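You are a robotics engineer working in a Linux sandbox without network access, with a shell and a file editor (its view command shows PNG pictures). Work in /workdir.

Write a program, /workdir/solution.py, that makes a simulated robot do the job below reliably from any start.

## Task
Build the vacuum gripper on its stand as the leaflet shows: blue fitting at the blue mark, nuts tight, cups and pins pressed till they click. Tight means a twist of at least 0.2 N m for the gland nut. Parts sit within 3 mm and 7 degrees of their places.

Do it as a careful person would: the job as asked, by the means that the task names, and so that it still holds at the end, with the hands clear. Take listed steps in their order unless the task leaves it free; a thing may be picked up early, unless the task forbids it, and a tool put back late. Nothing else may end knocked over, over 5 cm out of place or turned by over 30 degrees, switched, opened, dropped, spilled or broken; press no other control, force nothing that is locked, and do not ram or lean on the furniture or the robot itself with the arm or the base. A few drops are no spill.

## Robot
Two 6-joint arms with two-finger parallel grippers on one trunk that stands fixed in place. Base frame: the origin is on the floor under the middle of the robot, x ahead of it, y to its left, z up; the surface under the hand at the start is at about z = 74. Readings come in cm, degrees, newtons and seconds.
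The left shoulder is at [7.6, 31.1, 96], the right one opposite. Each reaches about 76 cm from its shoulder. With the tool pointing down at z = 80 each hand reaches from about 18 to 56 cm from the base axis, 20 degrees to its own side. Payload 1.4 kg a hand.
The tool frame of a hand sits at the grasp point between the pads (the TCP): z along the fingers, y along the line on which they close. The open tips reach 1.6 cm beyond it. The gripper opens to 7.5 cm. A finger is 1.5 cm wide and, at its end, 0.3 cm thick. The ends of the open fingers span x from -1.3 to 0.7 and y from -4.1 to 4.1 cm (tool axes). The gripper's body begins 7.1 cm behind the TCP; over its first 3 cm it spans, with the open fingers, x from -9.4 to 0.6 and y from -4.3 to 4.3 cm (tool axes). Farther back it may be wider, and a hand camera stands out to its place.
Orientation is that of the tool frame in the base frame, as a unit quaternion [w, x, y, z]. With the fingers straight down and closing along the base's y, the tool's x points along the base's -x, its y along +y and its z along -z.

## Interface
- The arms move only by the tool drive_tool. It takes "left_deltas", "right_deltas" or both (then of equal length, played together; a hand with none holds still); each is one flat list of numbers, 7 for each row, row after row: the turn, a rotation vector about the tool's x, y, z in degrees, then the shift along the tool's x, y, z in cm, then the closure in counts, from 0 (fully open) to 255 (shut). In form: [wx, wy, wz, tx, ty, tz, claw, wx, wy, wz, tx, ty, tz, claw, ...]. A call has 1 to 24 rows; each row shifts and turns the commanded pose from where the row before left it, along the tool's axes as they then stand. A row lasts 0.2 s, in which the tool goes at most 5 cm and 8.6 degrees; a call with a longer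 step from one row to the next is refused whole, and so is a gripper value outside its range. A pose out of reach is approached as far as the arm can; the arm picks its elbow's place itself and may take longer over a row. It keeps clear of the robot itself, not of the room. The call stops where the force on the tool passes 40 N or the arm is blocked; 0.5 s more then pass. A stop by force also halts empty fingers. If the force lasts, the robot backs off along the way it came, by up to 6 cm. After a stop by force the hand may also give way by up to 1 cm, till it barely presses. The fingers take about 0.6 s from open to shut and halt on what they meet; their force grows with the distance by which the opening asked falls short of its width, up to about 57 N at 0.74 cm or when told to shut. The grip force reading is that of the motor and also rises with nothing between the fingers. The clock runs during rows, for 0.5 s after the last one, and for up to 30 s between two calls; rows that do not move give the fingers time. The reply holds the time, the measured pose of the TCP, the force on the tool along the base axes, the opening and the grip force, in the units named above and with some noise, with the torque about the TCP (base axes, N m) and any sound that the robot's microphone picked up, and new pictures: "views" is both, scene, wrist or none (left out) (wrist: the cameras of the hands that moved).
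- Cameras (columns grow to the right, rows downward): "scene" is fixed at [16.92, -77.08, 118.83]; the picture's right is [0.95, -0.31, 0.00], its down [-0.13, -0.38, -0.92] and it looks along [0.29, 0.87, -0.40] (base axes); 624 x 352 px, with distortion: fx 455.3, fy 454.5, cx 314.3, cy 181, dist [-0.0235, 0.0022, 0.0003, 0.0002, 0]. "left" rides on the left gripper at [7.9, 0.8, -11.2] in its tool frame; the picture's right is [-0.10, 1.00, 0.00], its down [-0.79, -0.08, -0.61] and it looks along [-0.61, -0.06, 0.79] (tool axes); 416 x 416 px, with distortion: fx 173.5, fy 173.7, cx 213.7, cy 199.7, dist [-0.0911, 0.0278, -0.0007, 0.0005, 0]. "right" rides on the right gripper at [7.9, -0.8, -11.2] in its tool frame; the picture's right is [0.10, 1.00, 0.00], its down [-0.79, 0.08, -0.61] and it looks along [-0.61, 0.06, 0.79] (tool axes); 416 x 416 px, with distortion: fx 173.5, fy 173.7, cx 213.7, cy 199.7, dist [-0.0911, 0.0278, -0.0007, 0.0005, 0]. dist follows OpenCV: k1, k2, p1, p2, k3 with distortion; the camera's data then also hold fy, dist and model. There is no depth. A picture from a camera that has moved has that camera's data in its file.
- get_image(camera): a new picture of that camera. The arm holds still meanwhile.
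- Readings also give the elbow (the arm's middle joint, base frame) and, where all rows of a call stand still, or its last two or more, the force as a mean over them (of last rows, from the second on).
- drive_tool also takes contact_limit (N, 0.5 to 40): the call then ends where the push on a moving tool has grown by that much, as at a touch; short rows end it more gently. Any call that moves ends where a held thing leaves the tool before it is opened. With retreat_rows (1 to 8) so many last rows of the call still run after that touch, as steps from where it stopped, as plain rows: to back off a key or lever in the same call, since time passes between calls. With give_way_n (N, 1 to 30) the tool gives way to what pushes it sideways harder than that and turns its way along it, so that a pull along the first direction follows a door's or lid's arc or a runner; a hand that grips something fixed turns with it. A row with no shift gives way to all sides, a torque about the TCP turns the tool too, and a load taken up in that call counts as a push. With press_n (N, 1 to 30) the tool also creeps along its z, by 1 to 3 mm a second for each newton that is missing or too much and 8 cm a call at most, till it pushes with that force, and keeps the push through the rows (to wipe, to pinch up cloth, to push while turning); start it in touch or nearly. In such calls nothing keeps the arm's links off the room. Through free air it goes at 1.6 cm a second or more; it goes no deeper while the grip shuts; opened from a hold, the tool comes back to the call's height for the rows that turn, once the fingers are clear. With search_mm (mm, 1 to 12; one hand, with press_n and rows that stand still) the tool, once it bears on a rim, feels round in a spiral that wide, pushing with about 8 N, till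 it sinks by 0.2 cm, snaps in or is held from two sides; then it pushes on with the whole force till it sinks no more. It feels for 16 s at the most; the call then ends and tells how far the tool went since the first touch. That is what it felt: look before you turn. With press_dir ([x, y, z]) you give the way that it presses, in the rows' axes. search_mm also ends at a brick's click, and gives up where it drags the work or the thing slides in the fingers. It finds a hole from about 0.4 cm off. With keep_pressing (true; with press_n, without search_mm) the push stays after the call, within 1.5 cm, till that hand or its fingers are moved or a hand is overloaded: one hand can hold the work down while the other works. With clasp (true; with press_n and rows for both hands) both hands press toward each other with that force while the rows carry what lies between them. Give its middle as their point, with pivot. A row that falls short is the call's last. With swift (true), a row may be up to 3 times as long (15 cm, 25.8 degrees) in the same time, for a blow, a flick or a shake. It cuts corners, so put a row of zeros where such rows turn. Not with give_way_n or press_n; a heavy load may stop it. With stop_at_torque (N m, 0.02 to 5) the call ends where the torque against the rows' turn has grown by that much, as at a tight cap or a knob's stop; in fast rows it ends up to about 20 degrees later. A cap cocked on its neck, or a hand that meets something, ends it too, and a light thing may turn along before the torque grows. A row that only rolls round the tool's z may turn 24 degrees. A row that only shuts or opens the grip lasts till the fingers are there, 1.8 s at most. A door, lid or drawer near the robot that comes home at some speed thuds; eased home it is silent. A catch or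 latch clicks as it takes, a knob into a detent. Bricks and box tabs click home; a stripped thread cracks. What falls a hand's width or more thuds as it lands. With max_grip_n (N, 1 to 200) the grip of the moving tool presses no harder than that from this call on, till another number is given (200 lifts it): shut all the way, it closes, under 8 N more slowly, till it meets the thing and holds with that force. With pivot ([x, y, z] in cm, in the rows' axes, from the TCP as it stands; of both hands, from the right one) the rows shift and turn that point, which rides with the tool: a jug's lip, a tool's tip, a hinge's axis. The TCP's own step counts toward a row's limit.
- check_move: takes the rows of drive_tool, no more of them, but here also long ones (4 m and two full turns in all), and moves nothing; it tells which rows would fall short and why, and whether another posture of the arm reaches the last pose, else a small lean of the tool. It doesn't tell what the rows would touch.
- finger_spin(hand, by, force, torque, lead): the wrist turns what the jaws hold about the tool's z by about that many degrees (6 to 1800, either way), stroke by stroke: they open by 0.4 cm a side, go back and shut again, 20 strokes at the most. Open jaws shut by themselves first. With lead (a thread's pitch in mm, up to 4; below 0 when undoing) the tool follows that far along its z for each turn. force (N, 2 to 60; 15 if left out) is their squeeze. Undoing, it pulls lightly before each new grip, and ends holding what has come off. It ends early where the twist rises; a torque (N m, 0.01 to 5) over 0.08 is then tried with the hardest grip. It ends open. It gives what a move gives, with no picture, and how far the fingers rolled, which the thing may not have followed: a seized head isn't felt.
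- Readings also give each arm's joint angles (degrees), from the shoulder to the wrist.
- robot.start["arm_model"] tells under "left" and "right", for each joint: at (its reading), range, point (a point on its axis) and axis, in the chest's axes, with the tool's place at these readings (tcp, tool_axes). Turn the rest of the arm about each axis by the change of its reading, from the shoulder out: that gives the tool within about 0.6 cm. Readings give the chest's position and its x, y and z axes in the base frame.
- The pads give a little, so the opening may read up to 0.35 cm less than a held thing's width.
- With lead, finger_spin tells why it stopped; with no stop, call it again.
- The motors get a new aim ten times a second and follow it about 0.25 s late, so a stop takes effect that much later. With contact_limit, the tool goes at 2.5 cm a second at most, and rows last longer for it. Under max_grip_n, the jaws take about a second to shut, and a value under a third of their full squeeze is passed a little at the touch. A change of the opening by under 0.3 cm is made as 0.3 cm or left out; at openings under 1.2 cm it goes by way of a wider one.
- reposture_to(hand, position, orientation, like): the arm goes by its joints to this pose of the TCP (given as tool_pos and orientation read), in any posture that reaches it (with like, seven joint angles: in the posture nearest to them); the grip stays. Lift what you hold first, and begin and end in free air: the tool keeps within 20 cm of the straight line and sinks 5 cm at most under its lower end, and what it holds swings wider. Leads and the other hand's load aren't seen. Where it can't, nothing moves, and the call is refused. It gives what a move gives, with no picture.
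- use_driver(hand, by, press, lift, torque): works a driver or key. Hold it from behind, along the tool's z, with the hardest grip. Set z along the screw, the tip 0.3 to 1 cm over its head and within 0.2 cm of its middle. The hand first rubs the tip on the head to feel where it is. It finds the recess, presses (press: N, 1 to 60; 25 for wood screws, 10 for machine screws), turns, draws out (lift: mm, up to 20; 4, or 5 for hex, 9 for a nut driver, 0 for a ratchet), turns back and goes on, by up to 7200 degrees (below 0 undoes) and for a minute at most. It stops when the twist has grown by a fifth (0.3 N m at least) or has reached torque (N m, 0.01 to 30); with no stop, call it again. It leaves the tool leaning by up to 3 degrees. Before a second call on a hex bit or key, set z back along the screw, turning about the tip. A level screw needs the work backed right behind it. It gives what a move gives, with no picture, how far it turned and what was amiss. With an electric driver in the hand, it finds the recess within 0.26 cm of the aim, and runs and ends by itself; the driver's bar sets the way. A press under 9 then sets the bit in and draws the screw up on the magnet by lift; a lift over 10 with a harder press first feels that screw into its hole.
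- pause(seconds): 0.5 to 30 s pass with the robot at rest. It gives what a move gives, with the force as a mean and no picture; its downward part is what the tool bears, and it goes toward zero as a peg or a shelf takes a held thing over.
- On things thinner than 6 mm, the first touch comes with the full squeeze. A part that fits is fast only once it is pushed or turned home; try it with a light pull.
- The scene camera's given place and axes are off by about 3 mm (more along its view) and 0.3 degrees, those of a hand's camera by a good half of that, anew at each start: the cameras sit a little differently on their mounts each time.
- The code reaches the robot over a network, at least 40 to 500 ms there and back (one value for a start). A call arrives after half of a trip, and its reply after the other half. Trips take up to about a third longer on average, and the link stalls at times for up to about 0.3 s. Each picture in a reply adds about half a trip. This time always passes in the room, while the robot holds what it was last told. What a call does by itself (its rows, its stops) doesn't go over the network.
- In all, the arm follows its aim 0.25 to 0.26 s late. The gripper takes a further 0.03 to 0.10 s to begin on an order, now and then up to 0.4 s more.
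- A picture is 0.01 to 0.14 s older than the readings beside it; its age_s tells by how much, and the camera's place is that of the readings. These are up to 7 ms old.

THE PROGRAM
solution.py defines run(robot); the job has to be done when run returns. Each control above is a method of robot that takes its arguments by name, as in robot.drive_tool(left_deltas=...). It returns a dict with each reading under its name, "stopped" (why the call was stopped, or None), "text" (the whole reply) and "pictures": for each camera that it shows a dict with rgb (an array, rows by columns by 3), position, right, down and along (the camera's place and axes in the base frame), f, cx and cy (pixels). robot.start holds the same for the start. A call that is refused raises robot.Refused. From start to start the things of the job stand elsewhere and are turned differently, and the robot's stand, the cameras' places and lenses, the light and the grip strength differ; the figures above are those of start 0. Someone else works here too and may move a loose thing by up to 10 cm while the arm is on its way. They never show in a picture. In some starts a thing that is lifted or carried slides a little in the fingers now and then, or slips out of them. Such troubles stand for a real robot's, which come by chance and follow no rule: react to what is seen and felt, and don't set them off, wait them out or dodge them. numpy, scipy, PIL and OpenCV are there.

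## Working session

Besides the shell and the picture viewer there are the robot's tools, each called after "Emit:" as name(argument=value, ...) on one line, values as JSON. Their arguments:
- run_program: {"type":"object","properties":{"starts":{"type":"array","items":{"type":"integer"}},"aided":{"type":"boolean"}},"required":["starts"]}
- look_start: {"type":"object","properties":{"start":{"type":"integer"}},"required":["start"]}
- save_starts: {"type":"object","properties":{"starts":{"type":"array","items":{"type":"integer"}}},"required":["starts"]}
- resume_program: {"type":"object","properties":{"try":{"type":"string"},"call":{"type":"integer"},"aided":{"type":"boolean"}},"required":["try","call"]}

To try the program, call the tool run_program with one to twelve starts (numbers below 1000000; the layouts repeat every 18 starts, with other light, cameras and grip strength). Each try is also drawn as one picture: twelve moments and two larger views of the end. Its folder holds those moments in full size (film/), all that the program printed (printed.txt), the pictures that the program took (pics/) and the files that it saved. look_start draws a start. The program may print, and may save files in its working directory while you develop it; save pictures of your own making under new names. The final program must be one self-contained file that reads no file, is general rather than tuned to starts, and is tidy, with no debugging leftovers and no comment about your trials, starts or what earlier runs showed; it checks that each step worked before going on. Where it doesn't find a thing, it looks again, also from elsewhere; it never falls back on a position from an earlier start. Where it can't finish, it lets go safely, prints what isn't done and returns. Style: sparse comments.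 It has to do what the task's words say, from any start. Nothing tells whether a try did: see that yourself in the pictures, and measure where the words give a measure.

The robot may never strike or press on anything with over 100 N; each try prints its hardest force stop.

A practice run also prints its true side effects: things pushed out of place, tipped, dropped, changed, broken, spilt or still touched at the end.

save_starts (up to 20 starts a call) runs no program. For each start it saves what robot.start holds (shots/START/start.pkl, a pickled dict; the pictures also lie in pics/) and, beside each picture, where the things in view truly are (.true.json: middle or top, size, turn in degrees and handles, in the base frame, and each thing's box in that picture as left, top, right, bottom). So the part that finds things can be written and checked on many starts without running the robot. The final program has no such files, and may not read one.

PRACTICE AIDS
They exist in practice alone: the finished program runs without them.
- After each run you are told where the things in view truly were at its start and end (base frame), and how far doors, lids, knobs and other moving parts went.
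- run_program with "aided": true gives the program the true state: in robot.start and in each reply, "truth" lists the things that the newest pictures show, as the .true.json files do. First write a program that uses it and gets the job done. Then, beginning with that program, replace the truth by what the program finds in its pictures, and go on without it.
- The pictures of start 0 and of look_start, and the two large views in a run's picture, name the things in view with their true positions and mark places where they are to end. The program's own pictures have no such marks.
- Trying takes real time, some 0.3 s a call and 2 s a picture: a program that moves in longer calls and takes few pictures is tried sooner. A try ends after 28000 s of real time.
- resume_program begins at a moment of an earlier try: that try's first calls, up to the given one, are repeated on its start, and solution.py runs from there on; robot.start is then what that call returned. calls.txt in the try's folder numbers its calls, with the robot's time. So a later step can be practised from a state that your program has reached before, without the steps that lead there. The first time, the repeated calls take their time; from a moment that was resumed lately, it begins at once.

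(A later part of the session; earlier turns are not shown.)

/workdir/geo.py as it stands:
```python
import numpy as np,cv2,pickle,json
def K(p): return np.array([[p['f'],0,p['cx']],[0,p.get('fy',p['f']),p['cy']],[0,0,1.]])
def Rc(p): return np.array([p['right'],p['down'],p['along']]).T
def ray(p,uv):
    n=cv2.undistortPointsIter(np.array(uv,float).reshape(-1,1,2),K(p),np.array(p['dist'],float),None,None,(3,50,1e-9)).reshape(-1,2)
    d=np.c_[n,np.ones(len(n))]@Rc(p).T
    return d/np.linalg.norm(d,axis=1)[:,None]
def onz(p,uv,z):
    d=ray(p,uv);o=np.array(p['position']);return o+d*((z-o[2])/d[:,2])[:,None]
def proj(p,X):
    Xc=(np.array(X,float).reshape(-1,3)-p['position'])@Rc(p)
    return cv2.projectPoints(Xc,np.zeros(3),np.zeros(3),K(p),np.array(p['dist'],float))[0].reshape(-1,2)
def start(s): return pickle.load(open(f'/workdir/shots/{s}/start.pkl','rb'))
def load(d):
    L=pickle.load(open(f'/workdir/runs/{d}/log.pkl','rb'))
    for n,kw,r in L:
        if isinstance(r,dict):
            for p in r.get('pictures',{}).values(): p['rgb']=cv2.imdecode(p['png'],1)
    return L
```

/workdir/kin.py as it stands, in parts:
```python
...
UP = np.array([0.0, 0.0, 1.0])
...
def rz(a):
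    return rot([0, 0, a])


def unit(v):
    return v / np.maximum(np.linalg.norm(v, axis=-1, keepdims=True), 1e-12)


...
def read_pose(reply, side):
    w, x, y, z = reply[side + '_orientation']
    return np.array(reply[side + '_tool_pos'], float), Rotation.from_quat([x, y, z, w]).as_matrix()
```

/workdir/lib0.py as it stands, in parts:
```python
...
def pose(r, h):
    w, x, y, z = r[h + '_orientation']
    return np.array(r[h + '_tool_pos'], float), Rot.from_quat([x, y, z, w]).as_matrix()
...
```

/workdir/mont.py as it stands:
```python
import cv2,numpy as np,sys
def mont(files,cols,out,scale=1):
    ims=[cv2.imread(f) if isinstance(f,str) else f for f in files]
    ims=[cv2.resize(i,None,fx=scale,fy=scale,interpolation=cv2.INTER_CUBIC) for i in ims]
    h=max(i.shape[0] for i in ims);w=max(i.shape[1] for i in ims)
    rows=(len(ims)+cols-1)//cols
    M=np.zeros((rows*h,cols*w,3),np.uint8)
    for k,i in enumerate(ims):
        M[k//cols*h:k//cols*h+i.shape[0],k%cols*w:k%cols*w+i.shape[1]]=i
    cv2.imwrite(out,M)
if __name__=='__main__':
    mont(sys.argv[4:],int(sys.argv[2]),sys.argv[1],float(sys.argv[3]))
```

View /workdir/v/a.png

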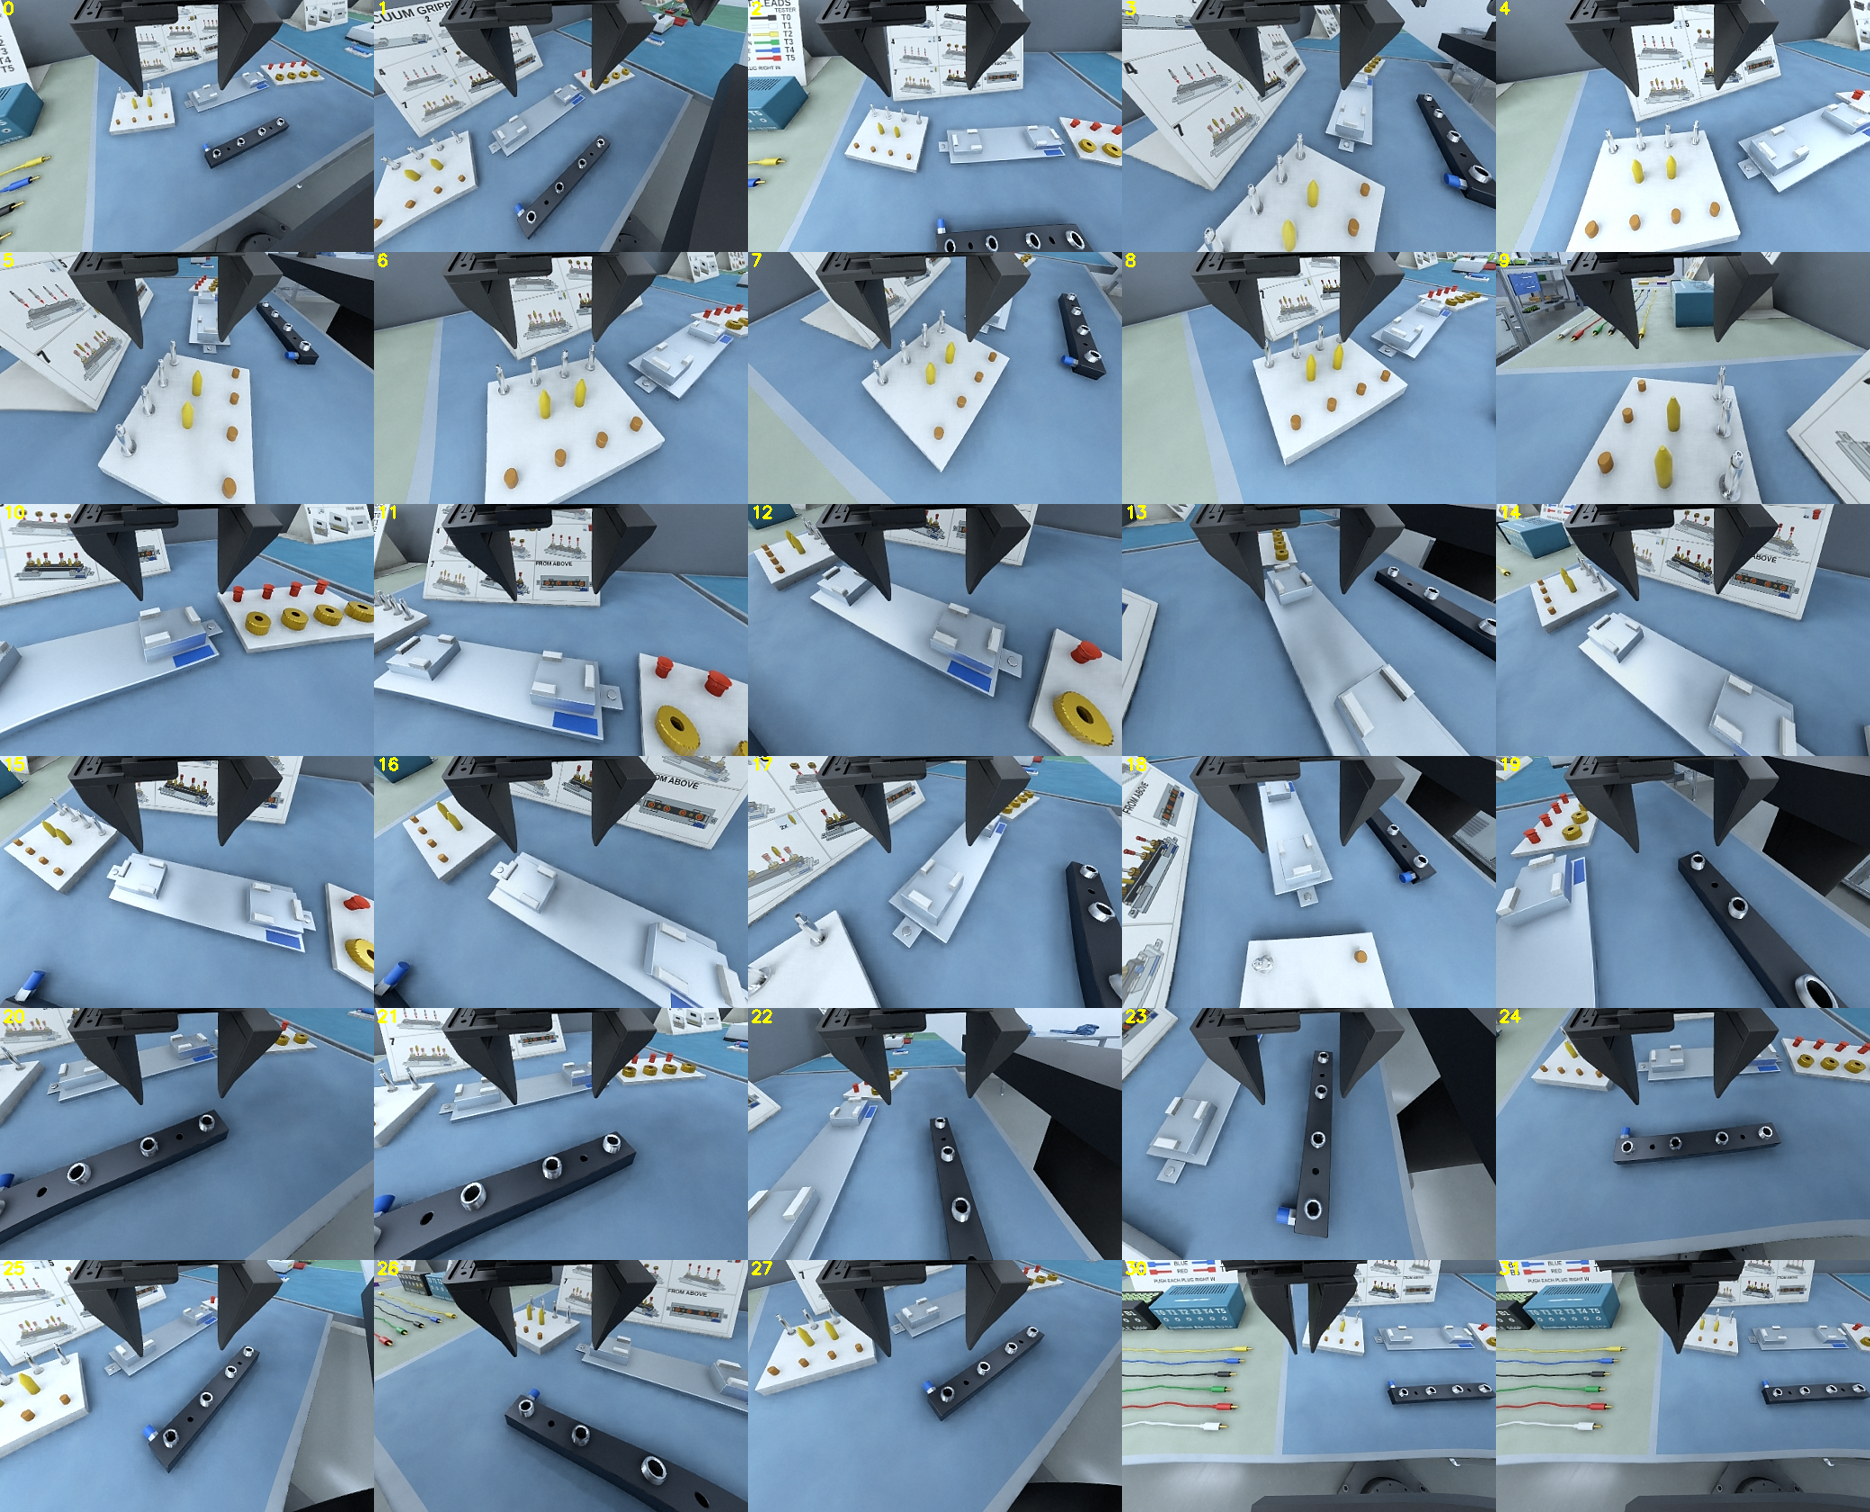

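```bash
cd /workdir; python3 - <<'E'
from kin import *
import geo
from mont import mont
L=geo.load('004_start0')
P=[r['pictures']['left'] for n,kw,r in L[1:] if 'left' in r['pictures']]
def zoom(i,x,y,fov=16):
    # x,y in montage coordinates
    k=i if i<28 else i-2
    u=415-(x-(k%5)*374)/0.9;v=279-(y-(k//5)*252)/0.9
    p=P[i];d=geo.ray(p,[(u,v)])[0];r=unit(np.cross(d,UP));dn=np.cross(d,r)
    g=np.linspace(-1,1,440)*np.tan(np.radians(fov/2));X,Y=np.meshgrid(g,g)
    uv=geo.proj(p,p['position']+d+X.reshape(-1,1)*r+Y.reshape(-1,1)*dn).reshape(440,440,2).astype(np.float32)
    return cv2.remap(p['rgb'][...,::-1].copy(),uv[...,0],uv[...,1],cv2.INTER_CUBIC)
mont([zoom(9,1722,390,22),zoom(9,1675,440,40),zoom(5,125,438,20),zoom(17,808,928,22),zoom(20,79,1174,14),zoom(26,1382,1468,14),zoom(11,716,683,14),zoom(11,677,730,20),zoom(11,570,690,42),zoom(13,1378,700,36),zoom(23,1300,1212,30),zoom(21,426,1219,14)],4,'v/a.png')
E
```

```text
(no output)
```

View /workdir/v/a.png

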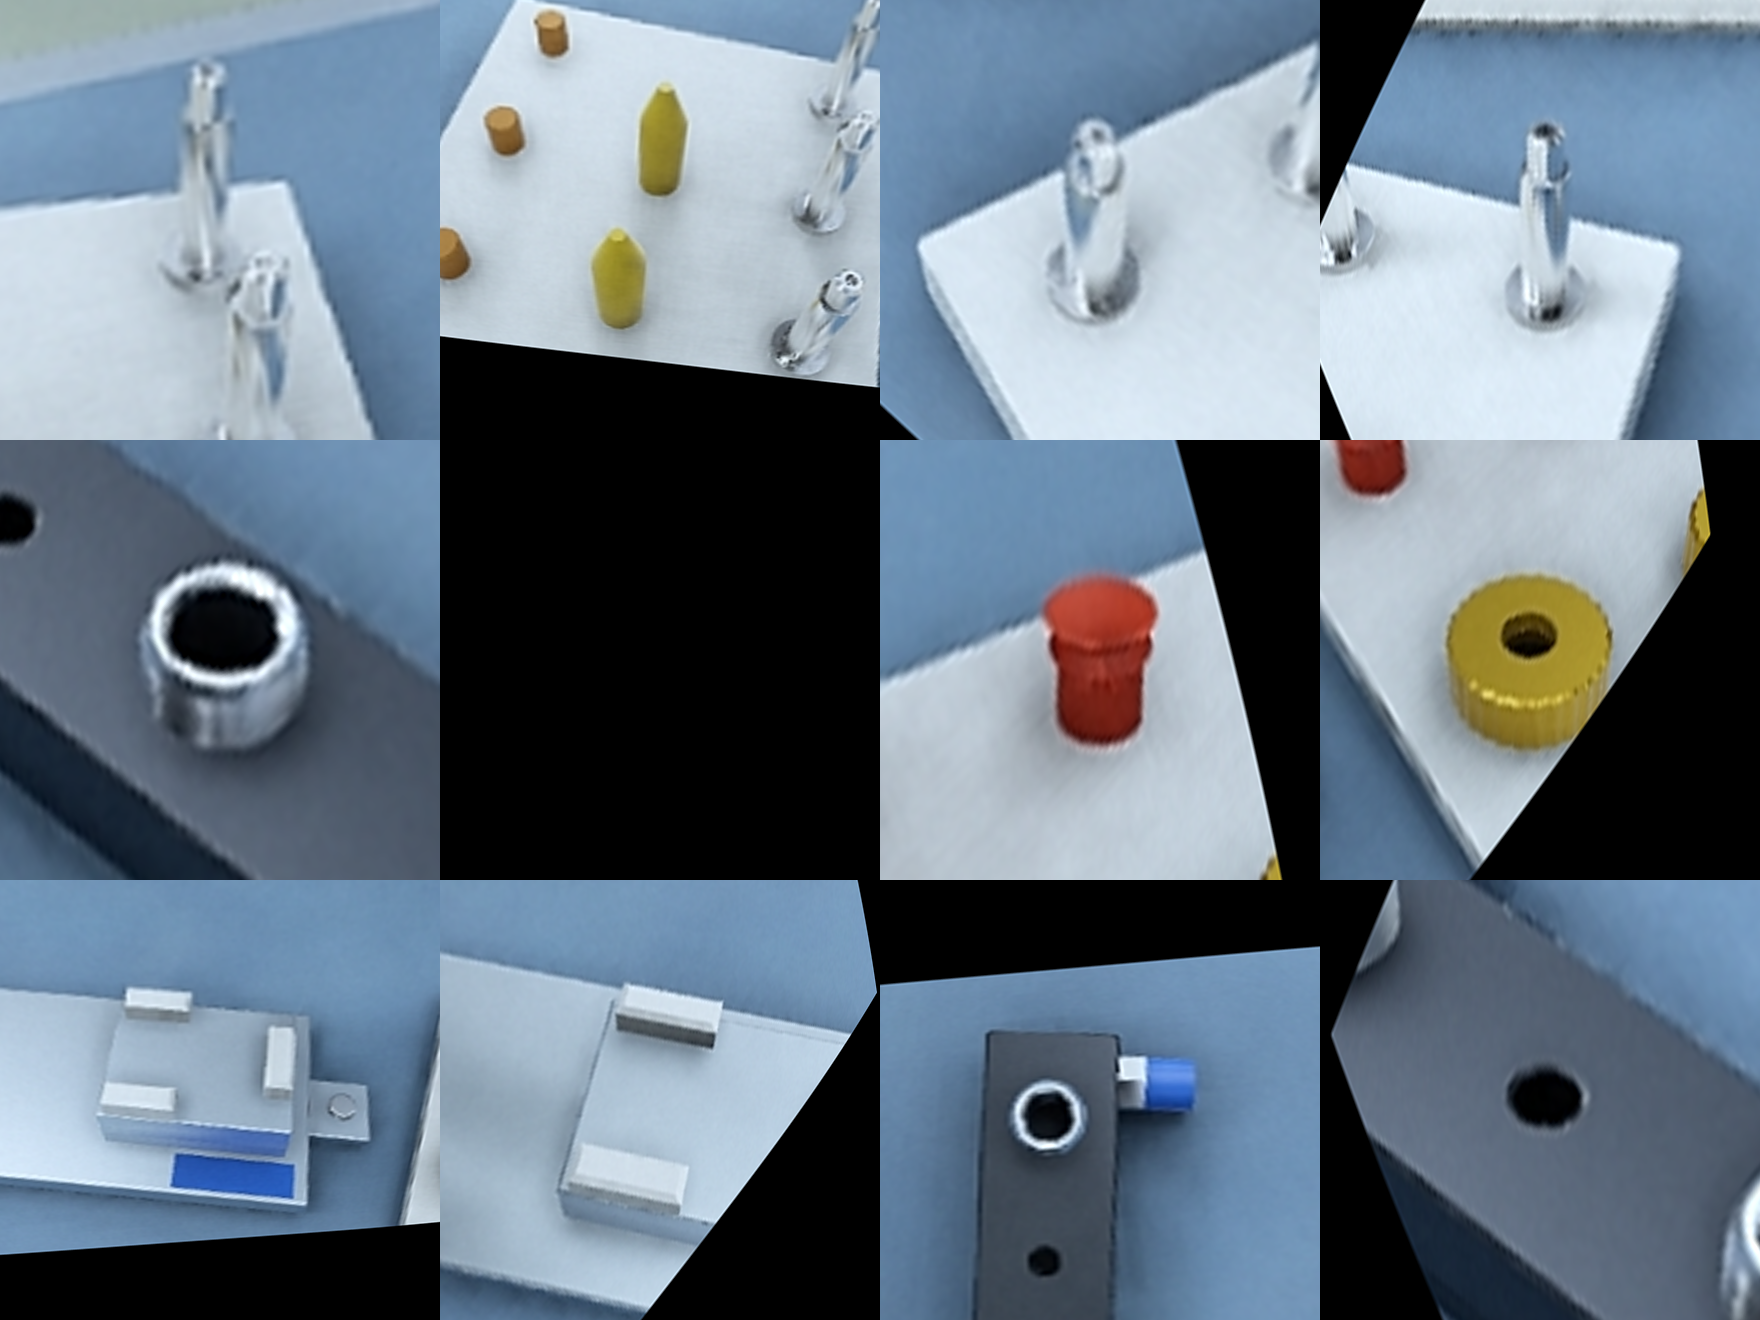

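```bash
cd /workdir; cat > vis.py <<'E'
from kin import *
from scipy.spatial import ConvexHull

TABLE = 74.0
COLOURS = {
    'mat': (108, 140, 178), 'white': (205, 212, 222), 'alu': (180, 196, 216), 'bar': (50, 56, 70),
    'hole': (8, 8, 10), 'chrome': (185, 192, 205), 'bronze': (165, 110, 60), 'pin': (175, 155, 45),
    'brass': (165, 140, 45), 'red': (175, 55, 45), 'blue': (40, 85, 190), 'hand': (40, 42, 48)}
MATERIALS = list(COLOURS)
PALETTE = np.array(list(COLOURS.values()), float)
OPPONENT = np.array([[0.2, 0.2, 0.2], [0.71, -0.71, 0.0], [0.41, 0.41, -0.82]])


class Hull:
    """Convex solid given by its corners."""

    def __init__(self, points, material, weight=1.0):
        self.points, self.material, self.weight = np.array(points, float), MATERIALS.index(material), weight
        hull = ConvexHull(self.points)
        self.planes = np.unique(hull.equations.round(6), axis=0)
        self.centre = self.points.mean(0)
        self.radius = np.linalg.norm(self.points - self.centre, axis=1).max()
        self.edges = []
        for i, others in enumerate(hull.neighbors):
            for j in others[others > i]:
                a, b = hull.equations[i, :3], hull.equations[j, :3]
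                if a @ b < 0.99999:
                    self.edges.append((*np.intersect1d(hull.simplices[i], hull.simplices[j]), a, b))

    def outline(self, eye, spacing):
        for i, j, a, b in self.edges:
            p, q = self.points[i], self.points[j]
            if (a @ (eye - p)) * (b @ (eye - p)) < 0:
                dp, dq = np.linalg.norm(p - eye), np.linalg.norm(q - eye)
                n = int(np.linalg.norm((p - eye) / dp - (q - eye) / dq) / spacing)
                s = np.arange(1, n) / max(n, 1)
                s = s * dp / (s * dp + (1 - s) * dq)
                yield p + s[:, None] * (q - p), np.tile(unit(q - p), (len(s), 1))

    def hit(self, eye, rays):
        rate = rays @ self.planes[:, :3].T
        t = -(self.planes[:, :3] @ eye + self.planes[:, 3]) / np.where(rate == 0, 1e-12, rate)
        near, far = np.where(rate < 0, t, -np.inf).max(1), np.where(rate >= 0, t, np.inf).min(1)
        return np.where((near < far) & (near > 0), near, np.inf)


def box(x0, x1, y0, y1, z0, z1, material, weight=1.0):
    return Hull([(x, y, z) for x in (x0, x1) for y in (y0, y1) for z in (z0, z1)], material, weight)


class Cone:
    """Frustum round a line parallel to the body's z."""

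    def __init__(self, z0, z1, r0, r1, material, weight=1.0, x=0.0):
        self.foot, self.length, self.r0, self.r1 = np.array([x, 0.0, z0]), z1 - z0, r0, r1
        self.material, self.weight = MATERIALS.index(material), weight
        self.slope = (r1 - r0) / self.length
        self.centre = self.foot + UP * self.length / 2
        self.radius = np.hypot(self.length / 2, max(r0, r1))

    def outline(self, eye, spacing):
        e = eye - self.foot
        step = spacing * np.linalg.norm(e) * 0.6
        toward = np.arctan2(e[1], e[0])
        half = np.arccos(np.clip((self.r0 + self.slope * e[2]) / max(np.hypot(*e[:2]), 1e-6), -1, 1))
        for z, r, facing in ((0.0, self.r0, e[2] < 0), (self.length, self.r1, e[2] > self.length)):
            a0, a1 = (half, 2 * np.pi - half) if facing else (-half, half)
            n = int(round((a1 - a0) * r / step))
            a = toward + a0 + (a1 - a0) * (np.arange(n) + 0.5) / max(n, 1)
            yield self.foot + np.c_[r * np.cos(a), r * np.sin(a), np.full(n, z)], np.c_[-np.sin(a), np.cos(a), np.zeros(n)]
        for a in (toward - half, toward + half) if 0 < half < np.pi else ():
            out = np.array([np.cos(a), np.sin(a), 0.0])
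            line = out * (self.r1 - self.r0) + UP * self.length
            n = int(round(np.linalg.norm(np.cross(line, unit(e))) / step))
            yield self.foot + out * self.r0 + ((np.arange(n) + 0.5) / max(n, 1))[:, None] * line, np.tile(unit(line), (n, 1))

    def hit(self, eye, rays):
        e = eye - self.foot
        r, dr = self.r0 + self.slope * e[2], self.slope * rays[:, 2]
        a = (rays[:, :2] ** 2).sum(1) - dr * dr
        b = rays[:, :2] @ e[:2] - r * dr
        disc = b * b - a * (e[:2] @ e[:2] - r * r)
        t = (-b - np.sqrt(np.maximum(disc, 0))) / np.where(a == 0, 1e-12, a)
        z = e[2] + t * rays[:, 2]
        best = np.where((disc > 0) & (t > 0) & (z >= 0) & (z <= self.length), t, np.inf)
        for z, radius in ((0.0, self.r0), (self.length, self.r1)):
            t = (z - e[2]) / np.where(rays[:, 2] == 0, 1e-12, rays[:, 2])
            inside = (t > 0) & (((e[:2] + t[:, None] * rays[:, :2]) ** 2).sum(1) < radius ** 2)
            best = np.where(inside, np.minimum(best, t), best)
        return best


class Body:
    def __init__(self, name, solids, p=(0, 0, TABLE), R=np.eye(3)):
        self.name, self.solids, self.p, self.R = name, solids, np.array(p, float), R

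    def at(self, local):
        return np.asarray(local, float) @ self.R.T + self.p


class View:
    """A picture and the estimate of the camera's true pose."""

    def __init__(self, picture):
        self.rgb = picture['rgb'].astype(np.float32)
        self.p = np.array(picture['position'], float)
        self.R = Rotation.from_matrix(np.array([picture[k] for k in ('right', 'down', 'along')]).T).as_matrix()
        self.f = np.array([picture['f'], picture.get('fy', picture['f'])])
        self.c = np.array([picture['cx'], picture['cy']])
        self.dist = np.array(picture.get('dist', np.zeros(5)), float)

    def lens(self, X):
        x, y = np.clip(X[:, :2] / np.maximum(X[:, 2:], 1e-3), -3, 3).T
        k1, k2, p1, p2, k3 = self.dist
        r = x * x + y * y
        s = 1 + r * (k1 + r * (k2 + r * k3))
        return np.c_[x * s + 2 * p1 * x * y + p2 * (r + 2 * x * x), y * s + p1 * (r + 2 * y * y) + 2 * p2 * x * y] * self.f + self.c

    def project(self, X):
        return self.lens((np.reshape(X, (-1, 3)) - self.p) @ self.R)

    def rays(self, uv):
        K = np.array([[self.f[0], 0, self.c[0]], [0, self.f[1], self.c[1]], [0, 0, 1]])
        n = cv2.undistortPointsIter(np.array(uv, float).reshape(-1, 1, 2), K, self.dist, None, None, (3, 30, 1e-6))[:, 0]
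        return unit(np.c_[n, np.ones(len(n))] @ self.R.T)

    def within(self, uv, border=2):
        return ((uv >= border) & (uv <= np.array(self.rgb.shape[1::-1]) - 1 - border)).all(-1)

    def sample(self, uv, image=None):
        uv = uv.astype(np.float32)
        return cv2.remap(self.rgb if image is None else image, uv[..., 0], uv[..., 1], cv2.INTER_CUBIC, borderMode=cv2.BORDER_REPLICATE)


def cast(bodies, eye, rays):
    """Depth, material, body and solid that each ray meets first."""
    depth = np.where(rays[:, 2] < -1e-3, (TABLE - 0.02 - eye[2]) / np.minimum(rays[:, 2], -1e-3), 1e4)
    found = np.tile([0, -1, -1], (len(rays), 1))
    for i, body in enumerate(bodies):
        e, local = body.R.T @ (eye - body.p), rays @ body.R
        for j, solid in enumerate(body.solids):
            to = solid.centre - e
            reach = to @ to - solid.radius ** 2
            near = np.flatnonzero(local @ to > np.sqrt(reach)) if reach > 0 else np.arange(len(rays))
            if len(near):
                t = solid.hit(e, local[near])
                closer = t < depth[near]
                depth[near[closer]], found[near[closer]] = t[closer], (solid.material, i, j)
    return depth, *found.T


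def outlines(view, bodies, wanted, spacing=3.0):
    """Points on the visible outlines of the wanted bodies, with the colour step expected across each."""
    rows = []
    for i, body in enumerate(bodies):
        eye = body.R.T @ (view.p - body.p)
        for j, solid in enumerate(body.solids if body in wanted else ()):
            for X, T in solid.outline(eye, spacing / view.f[0]) if solid.weight else ():
                out = unit(np.cross(T, X - eye))
                out *= np.sign(((X - solid.centre) * out).sum(1))[:, None]
                rows.append(np.c_[X, body.at(X), T @ body.R.T, out @ body.R.T, np.tile([i, j, solid.weight, solid.material], (len(X), 1))])
    rows = np.vstack(rows + [np.zeros((0, 16))])
    rows = rows[view.within(view.project(rows[:, 3:6]), 3)]
    local, X, T, out = (rows[:, k:k + 3] for k in (0, 3, 6, 9))
    owner, part, material = (rows[:, k].astype(int) for k in (12, 13, 15))
    distance, ray = np.linalg.norm(X - view.p, axis=1), unit(X - view.p)
    shifts = np.array([-0.15, -1.3, 0.4, 1.6, -3.0, 3.0]) / view.f[0]
    depth, seen, whose, which = (a.reshape(6, -1) for a in cast(bodies, view.p, unit(ray + shifts[:, None, None] * out).reshape(-1, 3)))
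    hand = MATERIALS.index('hand')
    good = (whose[0] == owner) & (which[0] == part) & (seen[1] == material) & (seen[2] == seen[3]) & (seen[2] != material)
    good &= (material == hand) | (seen != hand).all(0)
    uv = view.project(X)
    normal = unit(view.project(X + 0.01 * T) - uv)[:, ::-1] * [1, -1]
    normal *= np.sign((normal * (view.project(X + 0.01 * out) - uv)).sum(1))[:, None]
    edges = dict(local=local, uv=uv, normal=normal, owner=owner, part=part, weight=rows[:, 14], inner=material, outer=seen[2], distance=distance)
    return {k: v[good] for k, v in edges.items()}


def measure(view, edges, reach):
    """Finds the colour step nearest to each outline point; adds its place and a weight."""
    s = np.arange(-reach - 2.0, reach + 2.01, 0.5)
    if not len(edges['uv']):
        return dict(edges, found=edges['uv'], trust=edges['weight'], offset=edges['weight'])
    profile = view.sample(edges['uv'][:, None] + s[:, None] * edges['normal'][:, None]) @ OPPONENT.T
    step = (PALETTE[edges['outer']] - PALETTE[edges['inner']]) @ OPPONENT.T
    size = np.linalg.norm(step, axis=1)
    level = np.einsum('nsc,nc->ns', profile, unit(step))
    slope = (level[:, 6:] - level[:, :-6]) * 0.25 + (level[:, 5:-1] - level[:, 1:-5]) * 0.5 + (level[:, 4:-2] - level[:, 2:-4]) * 0.45
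    s = s[4:-4]
    a, b, c = slope[:, :-2], slope[:, 1:-1], slope[:, 2:]
    score = np.where((b >= a) & (b > c), np.minimum(b, size[:, None]) * np.exp(-0.5 * (s / reach) ** 2), 0)
    k, n = score.argmax(1), np.arange(len(score))
    a, b, c = a[n, k], b[n, k], c[n, k]
    offset = s[k] + 0.25 * (c - a) / np.maximum(2 * b - a - c, 1e-3) * (score[n, k] > 0)
    trust = edges['weight'] * (score[n, k] > 0) * (b > 0.2 * size) * (size > 12) * np.clip((b - 4) / 16, 0, 1)
    return dict(edges, found=edges['uv'] + offset[:, None] * edges['normal'], trust=trust, offset=offset)
E
cat > shapes0.py <<'E'
from vis import *
G0=dict(sl=12.2,sw0=-4.0,sw1=4.0,sh=0.5,p0=7.0,p1=12.0,pw=2.3,ph=2.0,m0=8.5,m1=11.9,my0=-3.8,my1=-2.6,t1=14.2,tw=1.2,th=0.3,
 ml=11.2,mw=1.5,mh=2.0,bh=3.0,br=0.8,bi=0.55,b0=3.5,b1=9.4,hx=6.4,hr=0.4,
 rl=8,rw=6.5,rh=1.8,fy=-4.5,fr=0.45,fh=1.2,pr=0.6,pz=2.6,pt=0.2,pz1=3.8,
 bl=9.5,bw=5.5,bz=0.8,ny=-2.8,cy=3.0,nr=1.3,nh=1.4,ni=0.45,cr=0.6,cz=1.1,cm=0.72,cz2=1.4,ct=0.8,ch=2.0)
def build(G):
    g=type('g',(),G)
    S={}
    S['stand']=[box(-g.sl,g.sl,g.sw0,g.sw1,0,g.sh,'alu'),box(g.p0,g.p1,-g.pw,g.pw,g.sh,g.ph,'alu',.5),box(-g.p1,-g.p0,-g.pw,g.pw,g.sh,g.ph,'alu',.5),
       box(g.m0,g.m1,g.my0,g.my1,g.sh,g.sh+.02,'blue'),box(-g.t1,g.t1,-g.tw,g.tw,0,g.th,'alu',.5)]
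    S['manifold']=[box(-g.ml,g.ml,-g.mw,g.mw,0,g.mh,'bar'),box(9.2,10.4,-3.2,-2.1,.4,1.6,'blue',0),box(9.2,10.4,-2.1,-1.5,.4,1.6,'chrome',0)]
    for x in (-g.b1,-g.b0,g.b0,g.b1): S['manifold']+=[Cone(g.mh,g.bh,g.br,g.br,'chrome',.7,x),Cone(g.bh,g.bh+.002,g.bi,g.bi,'hole',1,x)]
    for x in (-g.hx,g.hx): S['manifold']+=[Cone(g.mh,g.mh+.002,g.hr,g.hr,'hole',1,x)]
    def mv(c,x,y,z):
        c.foot=c.foot+[x,y,z];c.centre=c.centre+[x,y,z];return c
    S['rack']=[box(-g.rl,g.rl,-g.rw,g.rw,0,g.rh,'white')]
    for x in (-6,-2,2,6): S['rack']+=[mv(Cone(0,g.fh,g.fr,g.fr,'bronze'),x,g.fy,1.8),mv(Cone(0,4.2,.45,.45,'chrome',0),x,4.5,1.8)]
    for x in (-2,2): S['rack']+=[mv(Cone(0,g.pz,g.pr,g.pr,'pin'),x,0,1.8),mv(Cone(g.pz,g.pz1,g.pr,g.pt,'pin'),x,0,1.8)]
    S['board']=[box(-g.bl,g.bl,-g.bw,g.bw,0,g.bz,'white')]
    for x in (-7.2,-2.4,2.4,7.2):
        S['board']+=[mv(Cone(0,g.nh,g.nr,g.nr,'brass'),x,g.ny,.8),mv(Cone(g.nh,g.nh+.002,g.ni,g.ni,'hole',.3),x,g.ny,.8)]
        S['board']+=[mv(c,x,g.cy,.8) for c in (Cone(0,g.cz,g.cr,g.cr,'red'),Cone(g.cz,g.cz2,g.cr,g.cm,'red'),Cone(g.cz2,1.6,g.cm,.55,'red'),Cone(1.6,g.ch,.55,g.ct,'red'))]
    return S
E
cat > dv.py <<'E'
from vis import *
def draw(view,edges,S=3,found=False,crop=None):
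    im=cv2.resize(np.clip(view.rgb,0,255).astype(np.uint8)[...,::-1].copy(),None,fx=S,fy=S,interpolation=cv2.INTER_CUBIC)
    for i,uv in enumerate(edges['uv']):
        ok=('trust' not in edges) or (edges['trust'][i]>0 and abs(edges['offset'][i])<1)
        cv2.circle(im,tuple(int(round(v*16)) for v in (uv+.5)*S-.5),16,(0,255,0) if ok else (255,0,255),-1,cv2.LINE_AA,4)
    return im
E
python3 - <<'E'
from shapes0 import *
from dv import *
import geo,time
from mont import mont
L=geo.load('004_start0')
T={t['name']:t for n,kw,r in L for t in r.get('truth',[])}
S=build(G0)
def B(k,n):
    t=T[n];b=Body(k,S[k],t['centre'][:2]+[74],rz(t['yaw']));return b
bodies=[Body('stand',S['stand'],(46,3,74),rz(-90)),B('manifold','gripper manifold'),B('rack','stem rack'),B('board','cup board')]
bodies[1].p=bodies[1].at([0,.85,0])
P=[r['pictures']['left'] for n,kw,r in L[1:] if 'left' in r['pictures']]
Q=[r['pictures']['right'] for n,kw,r in L[1:] if 'right' in r['pictures']]
ims=[]
for p in (P[0],P[6],P[24],Q[1],Q[6]):
    v=View(p);t=time.time();e=outlines(v,bodies,bodies);print(time.time()-t,len(e['uv']))
    ims.append(draw(v,e,1.5)[:420][::-1,::-1])
v=View(L[-1][2]['pictures']['scene']);ims.append(draw(v,outlines(v,bodies,bodies),2.2)[320:740,400:1024])
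mont(ims,3,'v/a.png')
E
```

```text
Traceback (most recent call last):
  File "<stdin>", line 10, in <module>
  File "<stdin>", line 9, in B
KeyError: 'stem rack'
```

View /workdir/v/a.png

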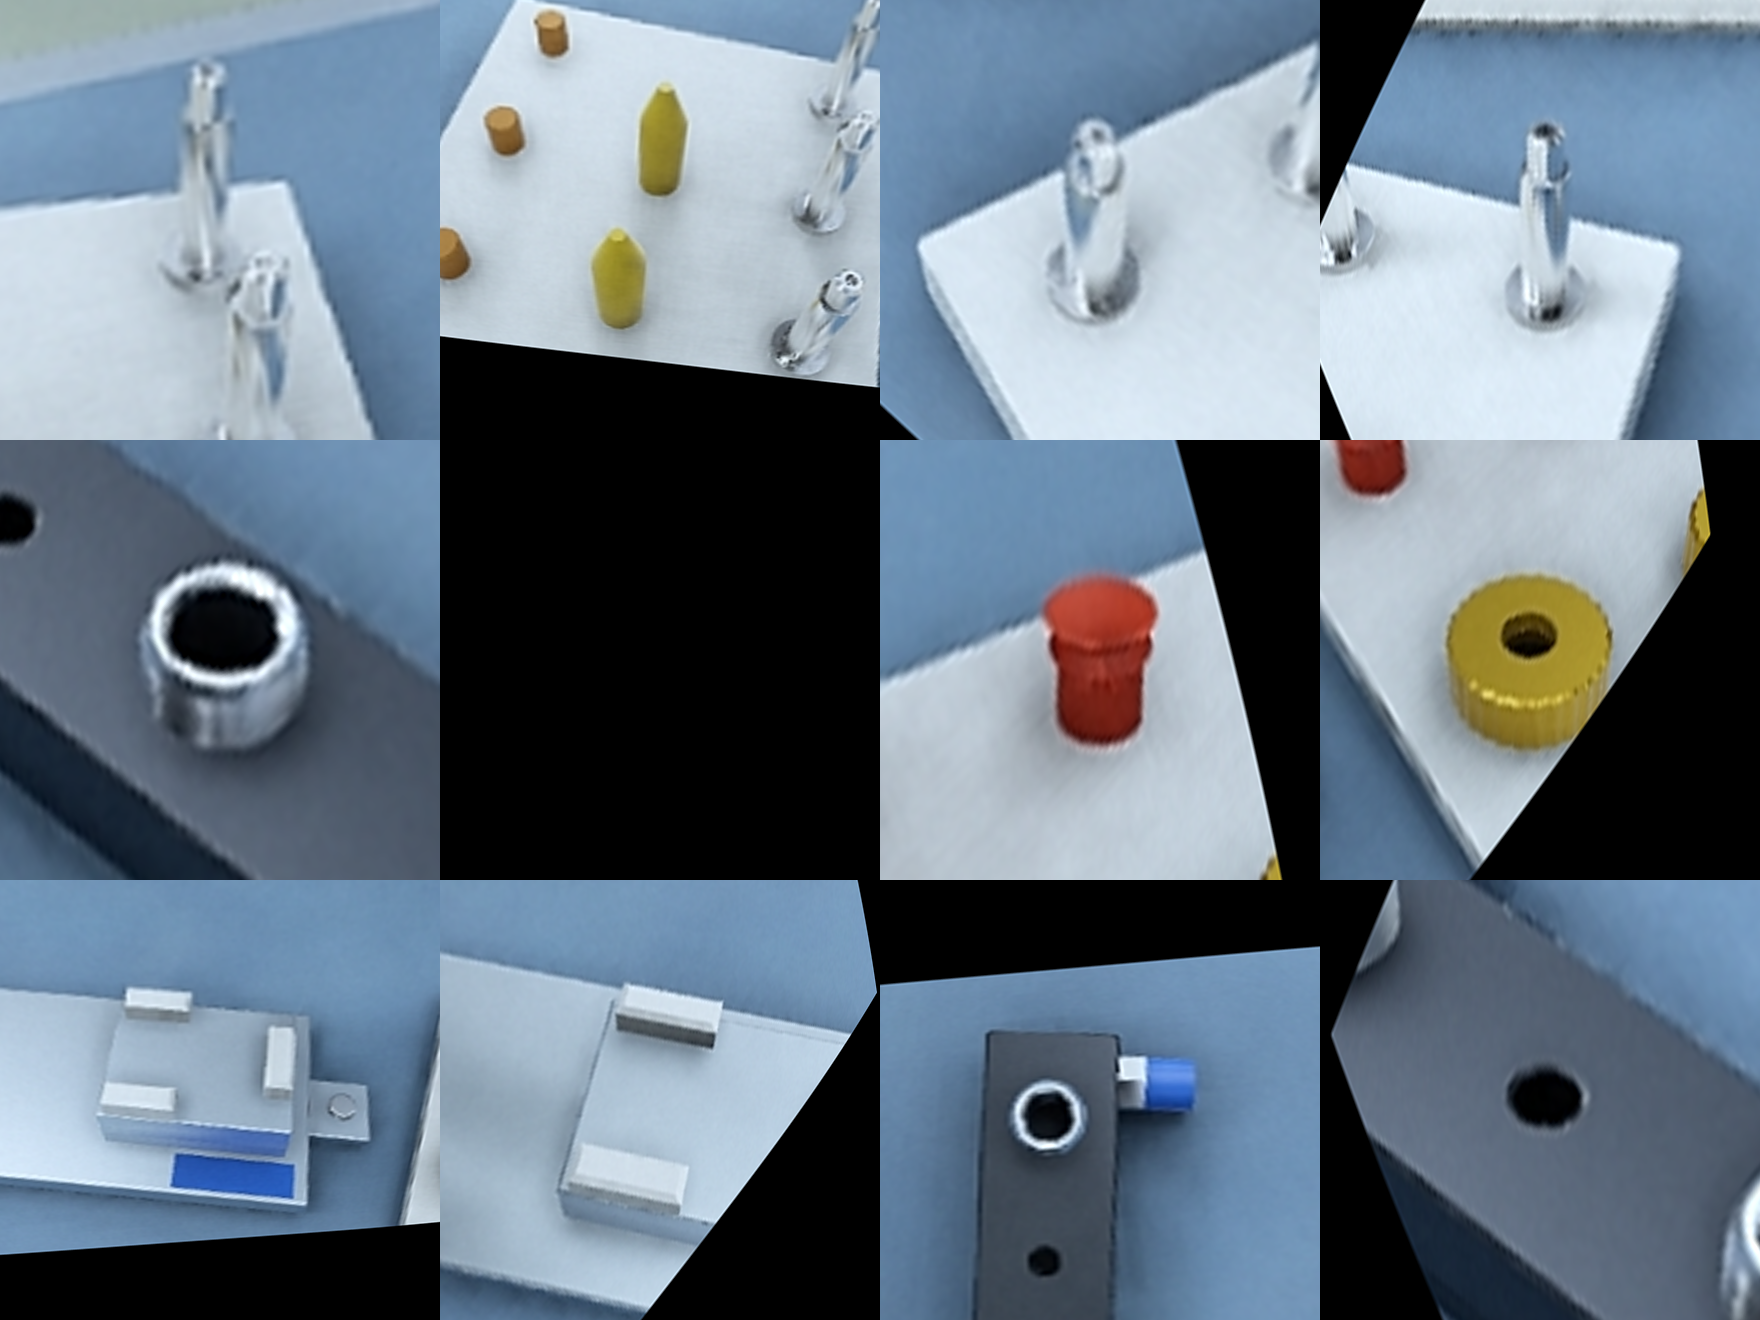

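```bash
cd /workdir; cat >> dv.py <<'E'
def truth_poses(L):
    """x,y,yaw of manifold, rack, board from the first truth seen of each part"""
    P={}
    for n,kw,r in L:
        for t in (r.get('truth') or []): P.setdefault(t['name'],{})[tuple(t['centre'][:2])]=t['yaw']
    out={}
    (c,y),=list(P['gripper manifold'].items())[:1];out['manifold']=np.r_[c+rz(y)[:2,:2]@[0,.85],y]
    for k,a,b,ya,yb in (('rack','bronze filter','cup stem',-4.5,4.5),('board','gland nut','suction cup',-2.8,3.0)):
        n,yy=(a,ya) if len(P[a])==4 else (b,yb)
        y=list(P[n].values())[0];out[k]=np.r_[np.mean(list(P[n]),0)-rz(y)[:2,:2]@[0,yy],y]
    return out
E
python3 - <<'E'
from shapes0 import *
from dv import *
import geo,time
from mont import mont
L=geo.load('004_start0')
S=build(G0)
TP=truth_poses(L);TP['stand']=(46,3,-90);print(TP)
bodies=[Body(k,S[k],(v[0],v[1],74),rz(v[2])) for k,v in TP.items()]
P=[r['pictures']['left'] for n,kw,r in L[1:] if 'left' in r['pictures']]
Q=[r['pictures']['right'] for n,kw,r in L[1:] if 'right' in r['pictures']]
ims=[]
for p in (P[0],P[6],P[24],Q[1],Q[6]):
    v=View(p);t=time.time();e=outlines(v,bodies,bodies);print(time.time()-t,len(e['uv']))
    ims.append(draw(v,e,1.25)[:320][::-1,::-1])
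v=View(L[-1][2]['pictures']['scene']);ims.append(draw(v,outlines(v,bodies,bodies),1.7)[250:570,300:820])
mont(ims,3,'v/a.png')
E
```

```text
{'manifold': array([30.65012946,  8.08516545, 91.        ]), 'rack': array([  49.5016642 ,   29.11439739, -102.        ]), 'board': array([  45.24182803,  -24.02738131, -104.        ]), 'stand': (46, 3, -90)}
0.024062395095825195 427
0.041228294372558594 407
0.0475163459777832 766
0.06438994407653809 479
0.03821587562561035 497
```

View /workdir/v/a.png

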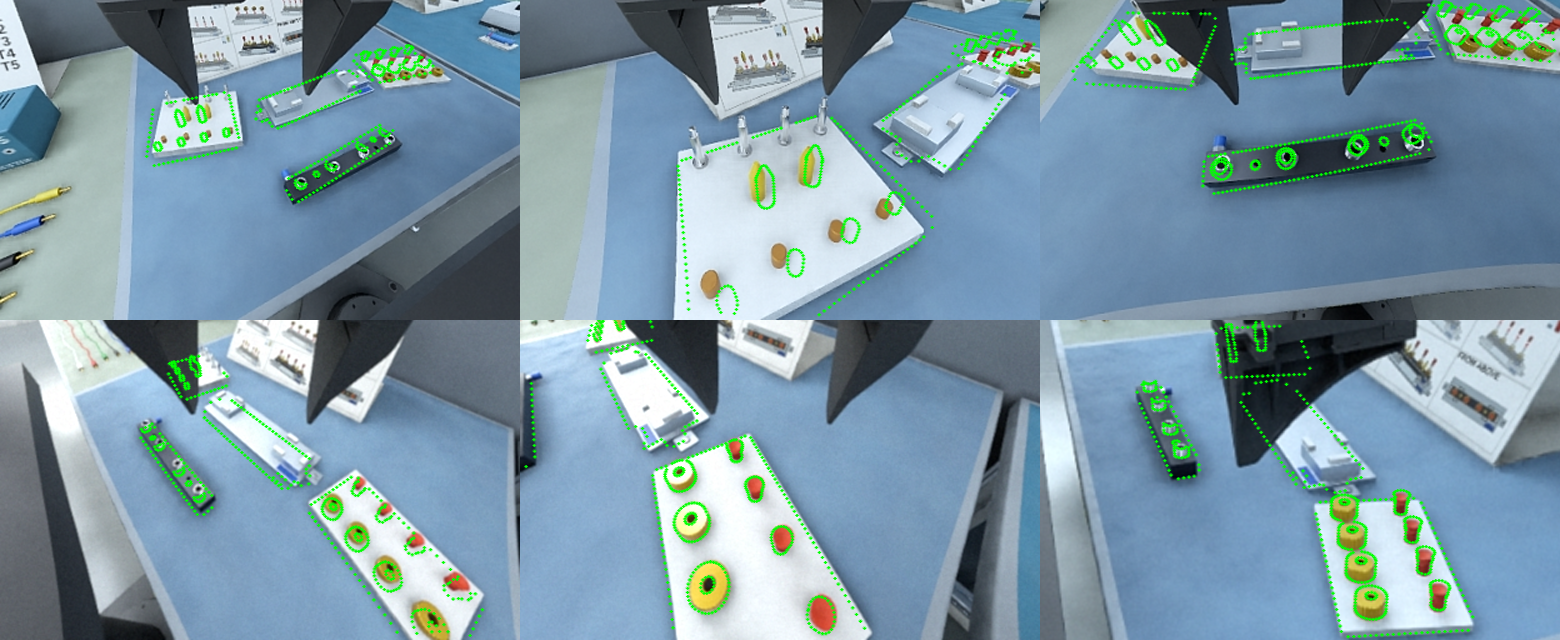

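```bash
cd /workdir; python3 - <<'E'
from dv import *
import geo,time
from mont import mont
L=geo.load('004_start0')
R=[r for n,kw,r in L[1:] if 'left' in r['pictures']]
ims=[]
med=np.median([r['pictures']['left']['rgb'] for r in R[:28]],0)
def z(im):
    im=(255*(im/255.)**.5).astype(np.uint8)[160:300,90:350,::-1].copy()
    im=cv2.resize(im,None,fx=3.5,fy=3.5,interpolation=cv2.INTER_CUBIC)
    for u in range(100,350,20): cv2.putText(im,str(u),(int((u-89.5)*3.5),10),0,.35,(0,0,255)); cv2.line(im,(int((u-89.5)*3.5),0),(int((u-89.5)*3.5),14),(0,0,255))
    for u in range(170,300,10): cv2.putText(im,'_'+str(u),(0,int((u-159.5)*3.5)),0,.35,(0,0,255))
    return im
ims=[z(med),z(R[-3]['pictures']['left']['rgb'])]
# rectify on the inner faces
r=R[0];v=View(r['pictures']['left']);p,Rt=read_pose(r,'left')
xs=np.arange(4,-11,-1/30);zs=np.arange(-10,3,1/30);Z,X=np.meshgrid(zs,xs,indexing='ij')
row=[]
for y in (-3.75,3.75):
    uv=v.project(np.c_[X.ravel(),np.full(X.size,y),Z.ravel()]@Rt.T+p).reshape(*X.shape,2)
    im=(255*(np.clip(v.sample(uv,med.astype(np.float32)),0,255)/255)**.5).astype(np.uint8)[...,::-1].copy()
    im[::30,::3]=(0,0,255);im[::3,::30]=(0,0,255);im[300]=(0,255,0);im[:,120]=(0,255,0);row.append(im)
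ims.append(np.hstack(row))
row=[]
for s,h in ((14,'left'),(17,'right')):
    st=geo.start(s);v=View(st['pictures']['scene']);p,Rt=read_pose(st,h)
    uv=v.project(np.c_[X.ravel(),np.full(X.size,3.9 if h=='left' else -3.9),Z.ravel()]@Rt.T+p).reshape(*X.shape,2)
    im=(255*(np.clip(v.sample(uv),0,255)/255)**.5).astype(np.uint8)[...,::-1].copy()
    im[::30,::3]=(0,0,255);im[::3,::30]=(0,0,255);im[300]=(0,255,0);im[:,120]=(0,255,0);row.append(im)
ims.append(np.hstack(row))
mont(ims,2,'v/a.png')
E
```

```text
(no output)
```

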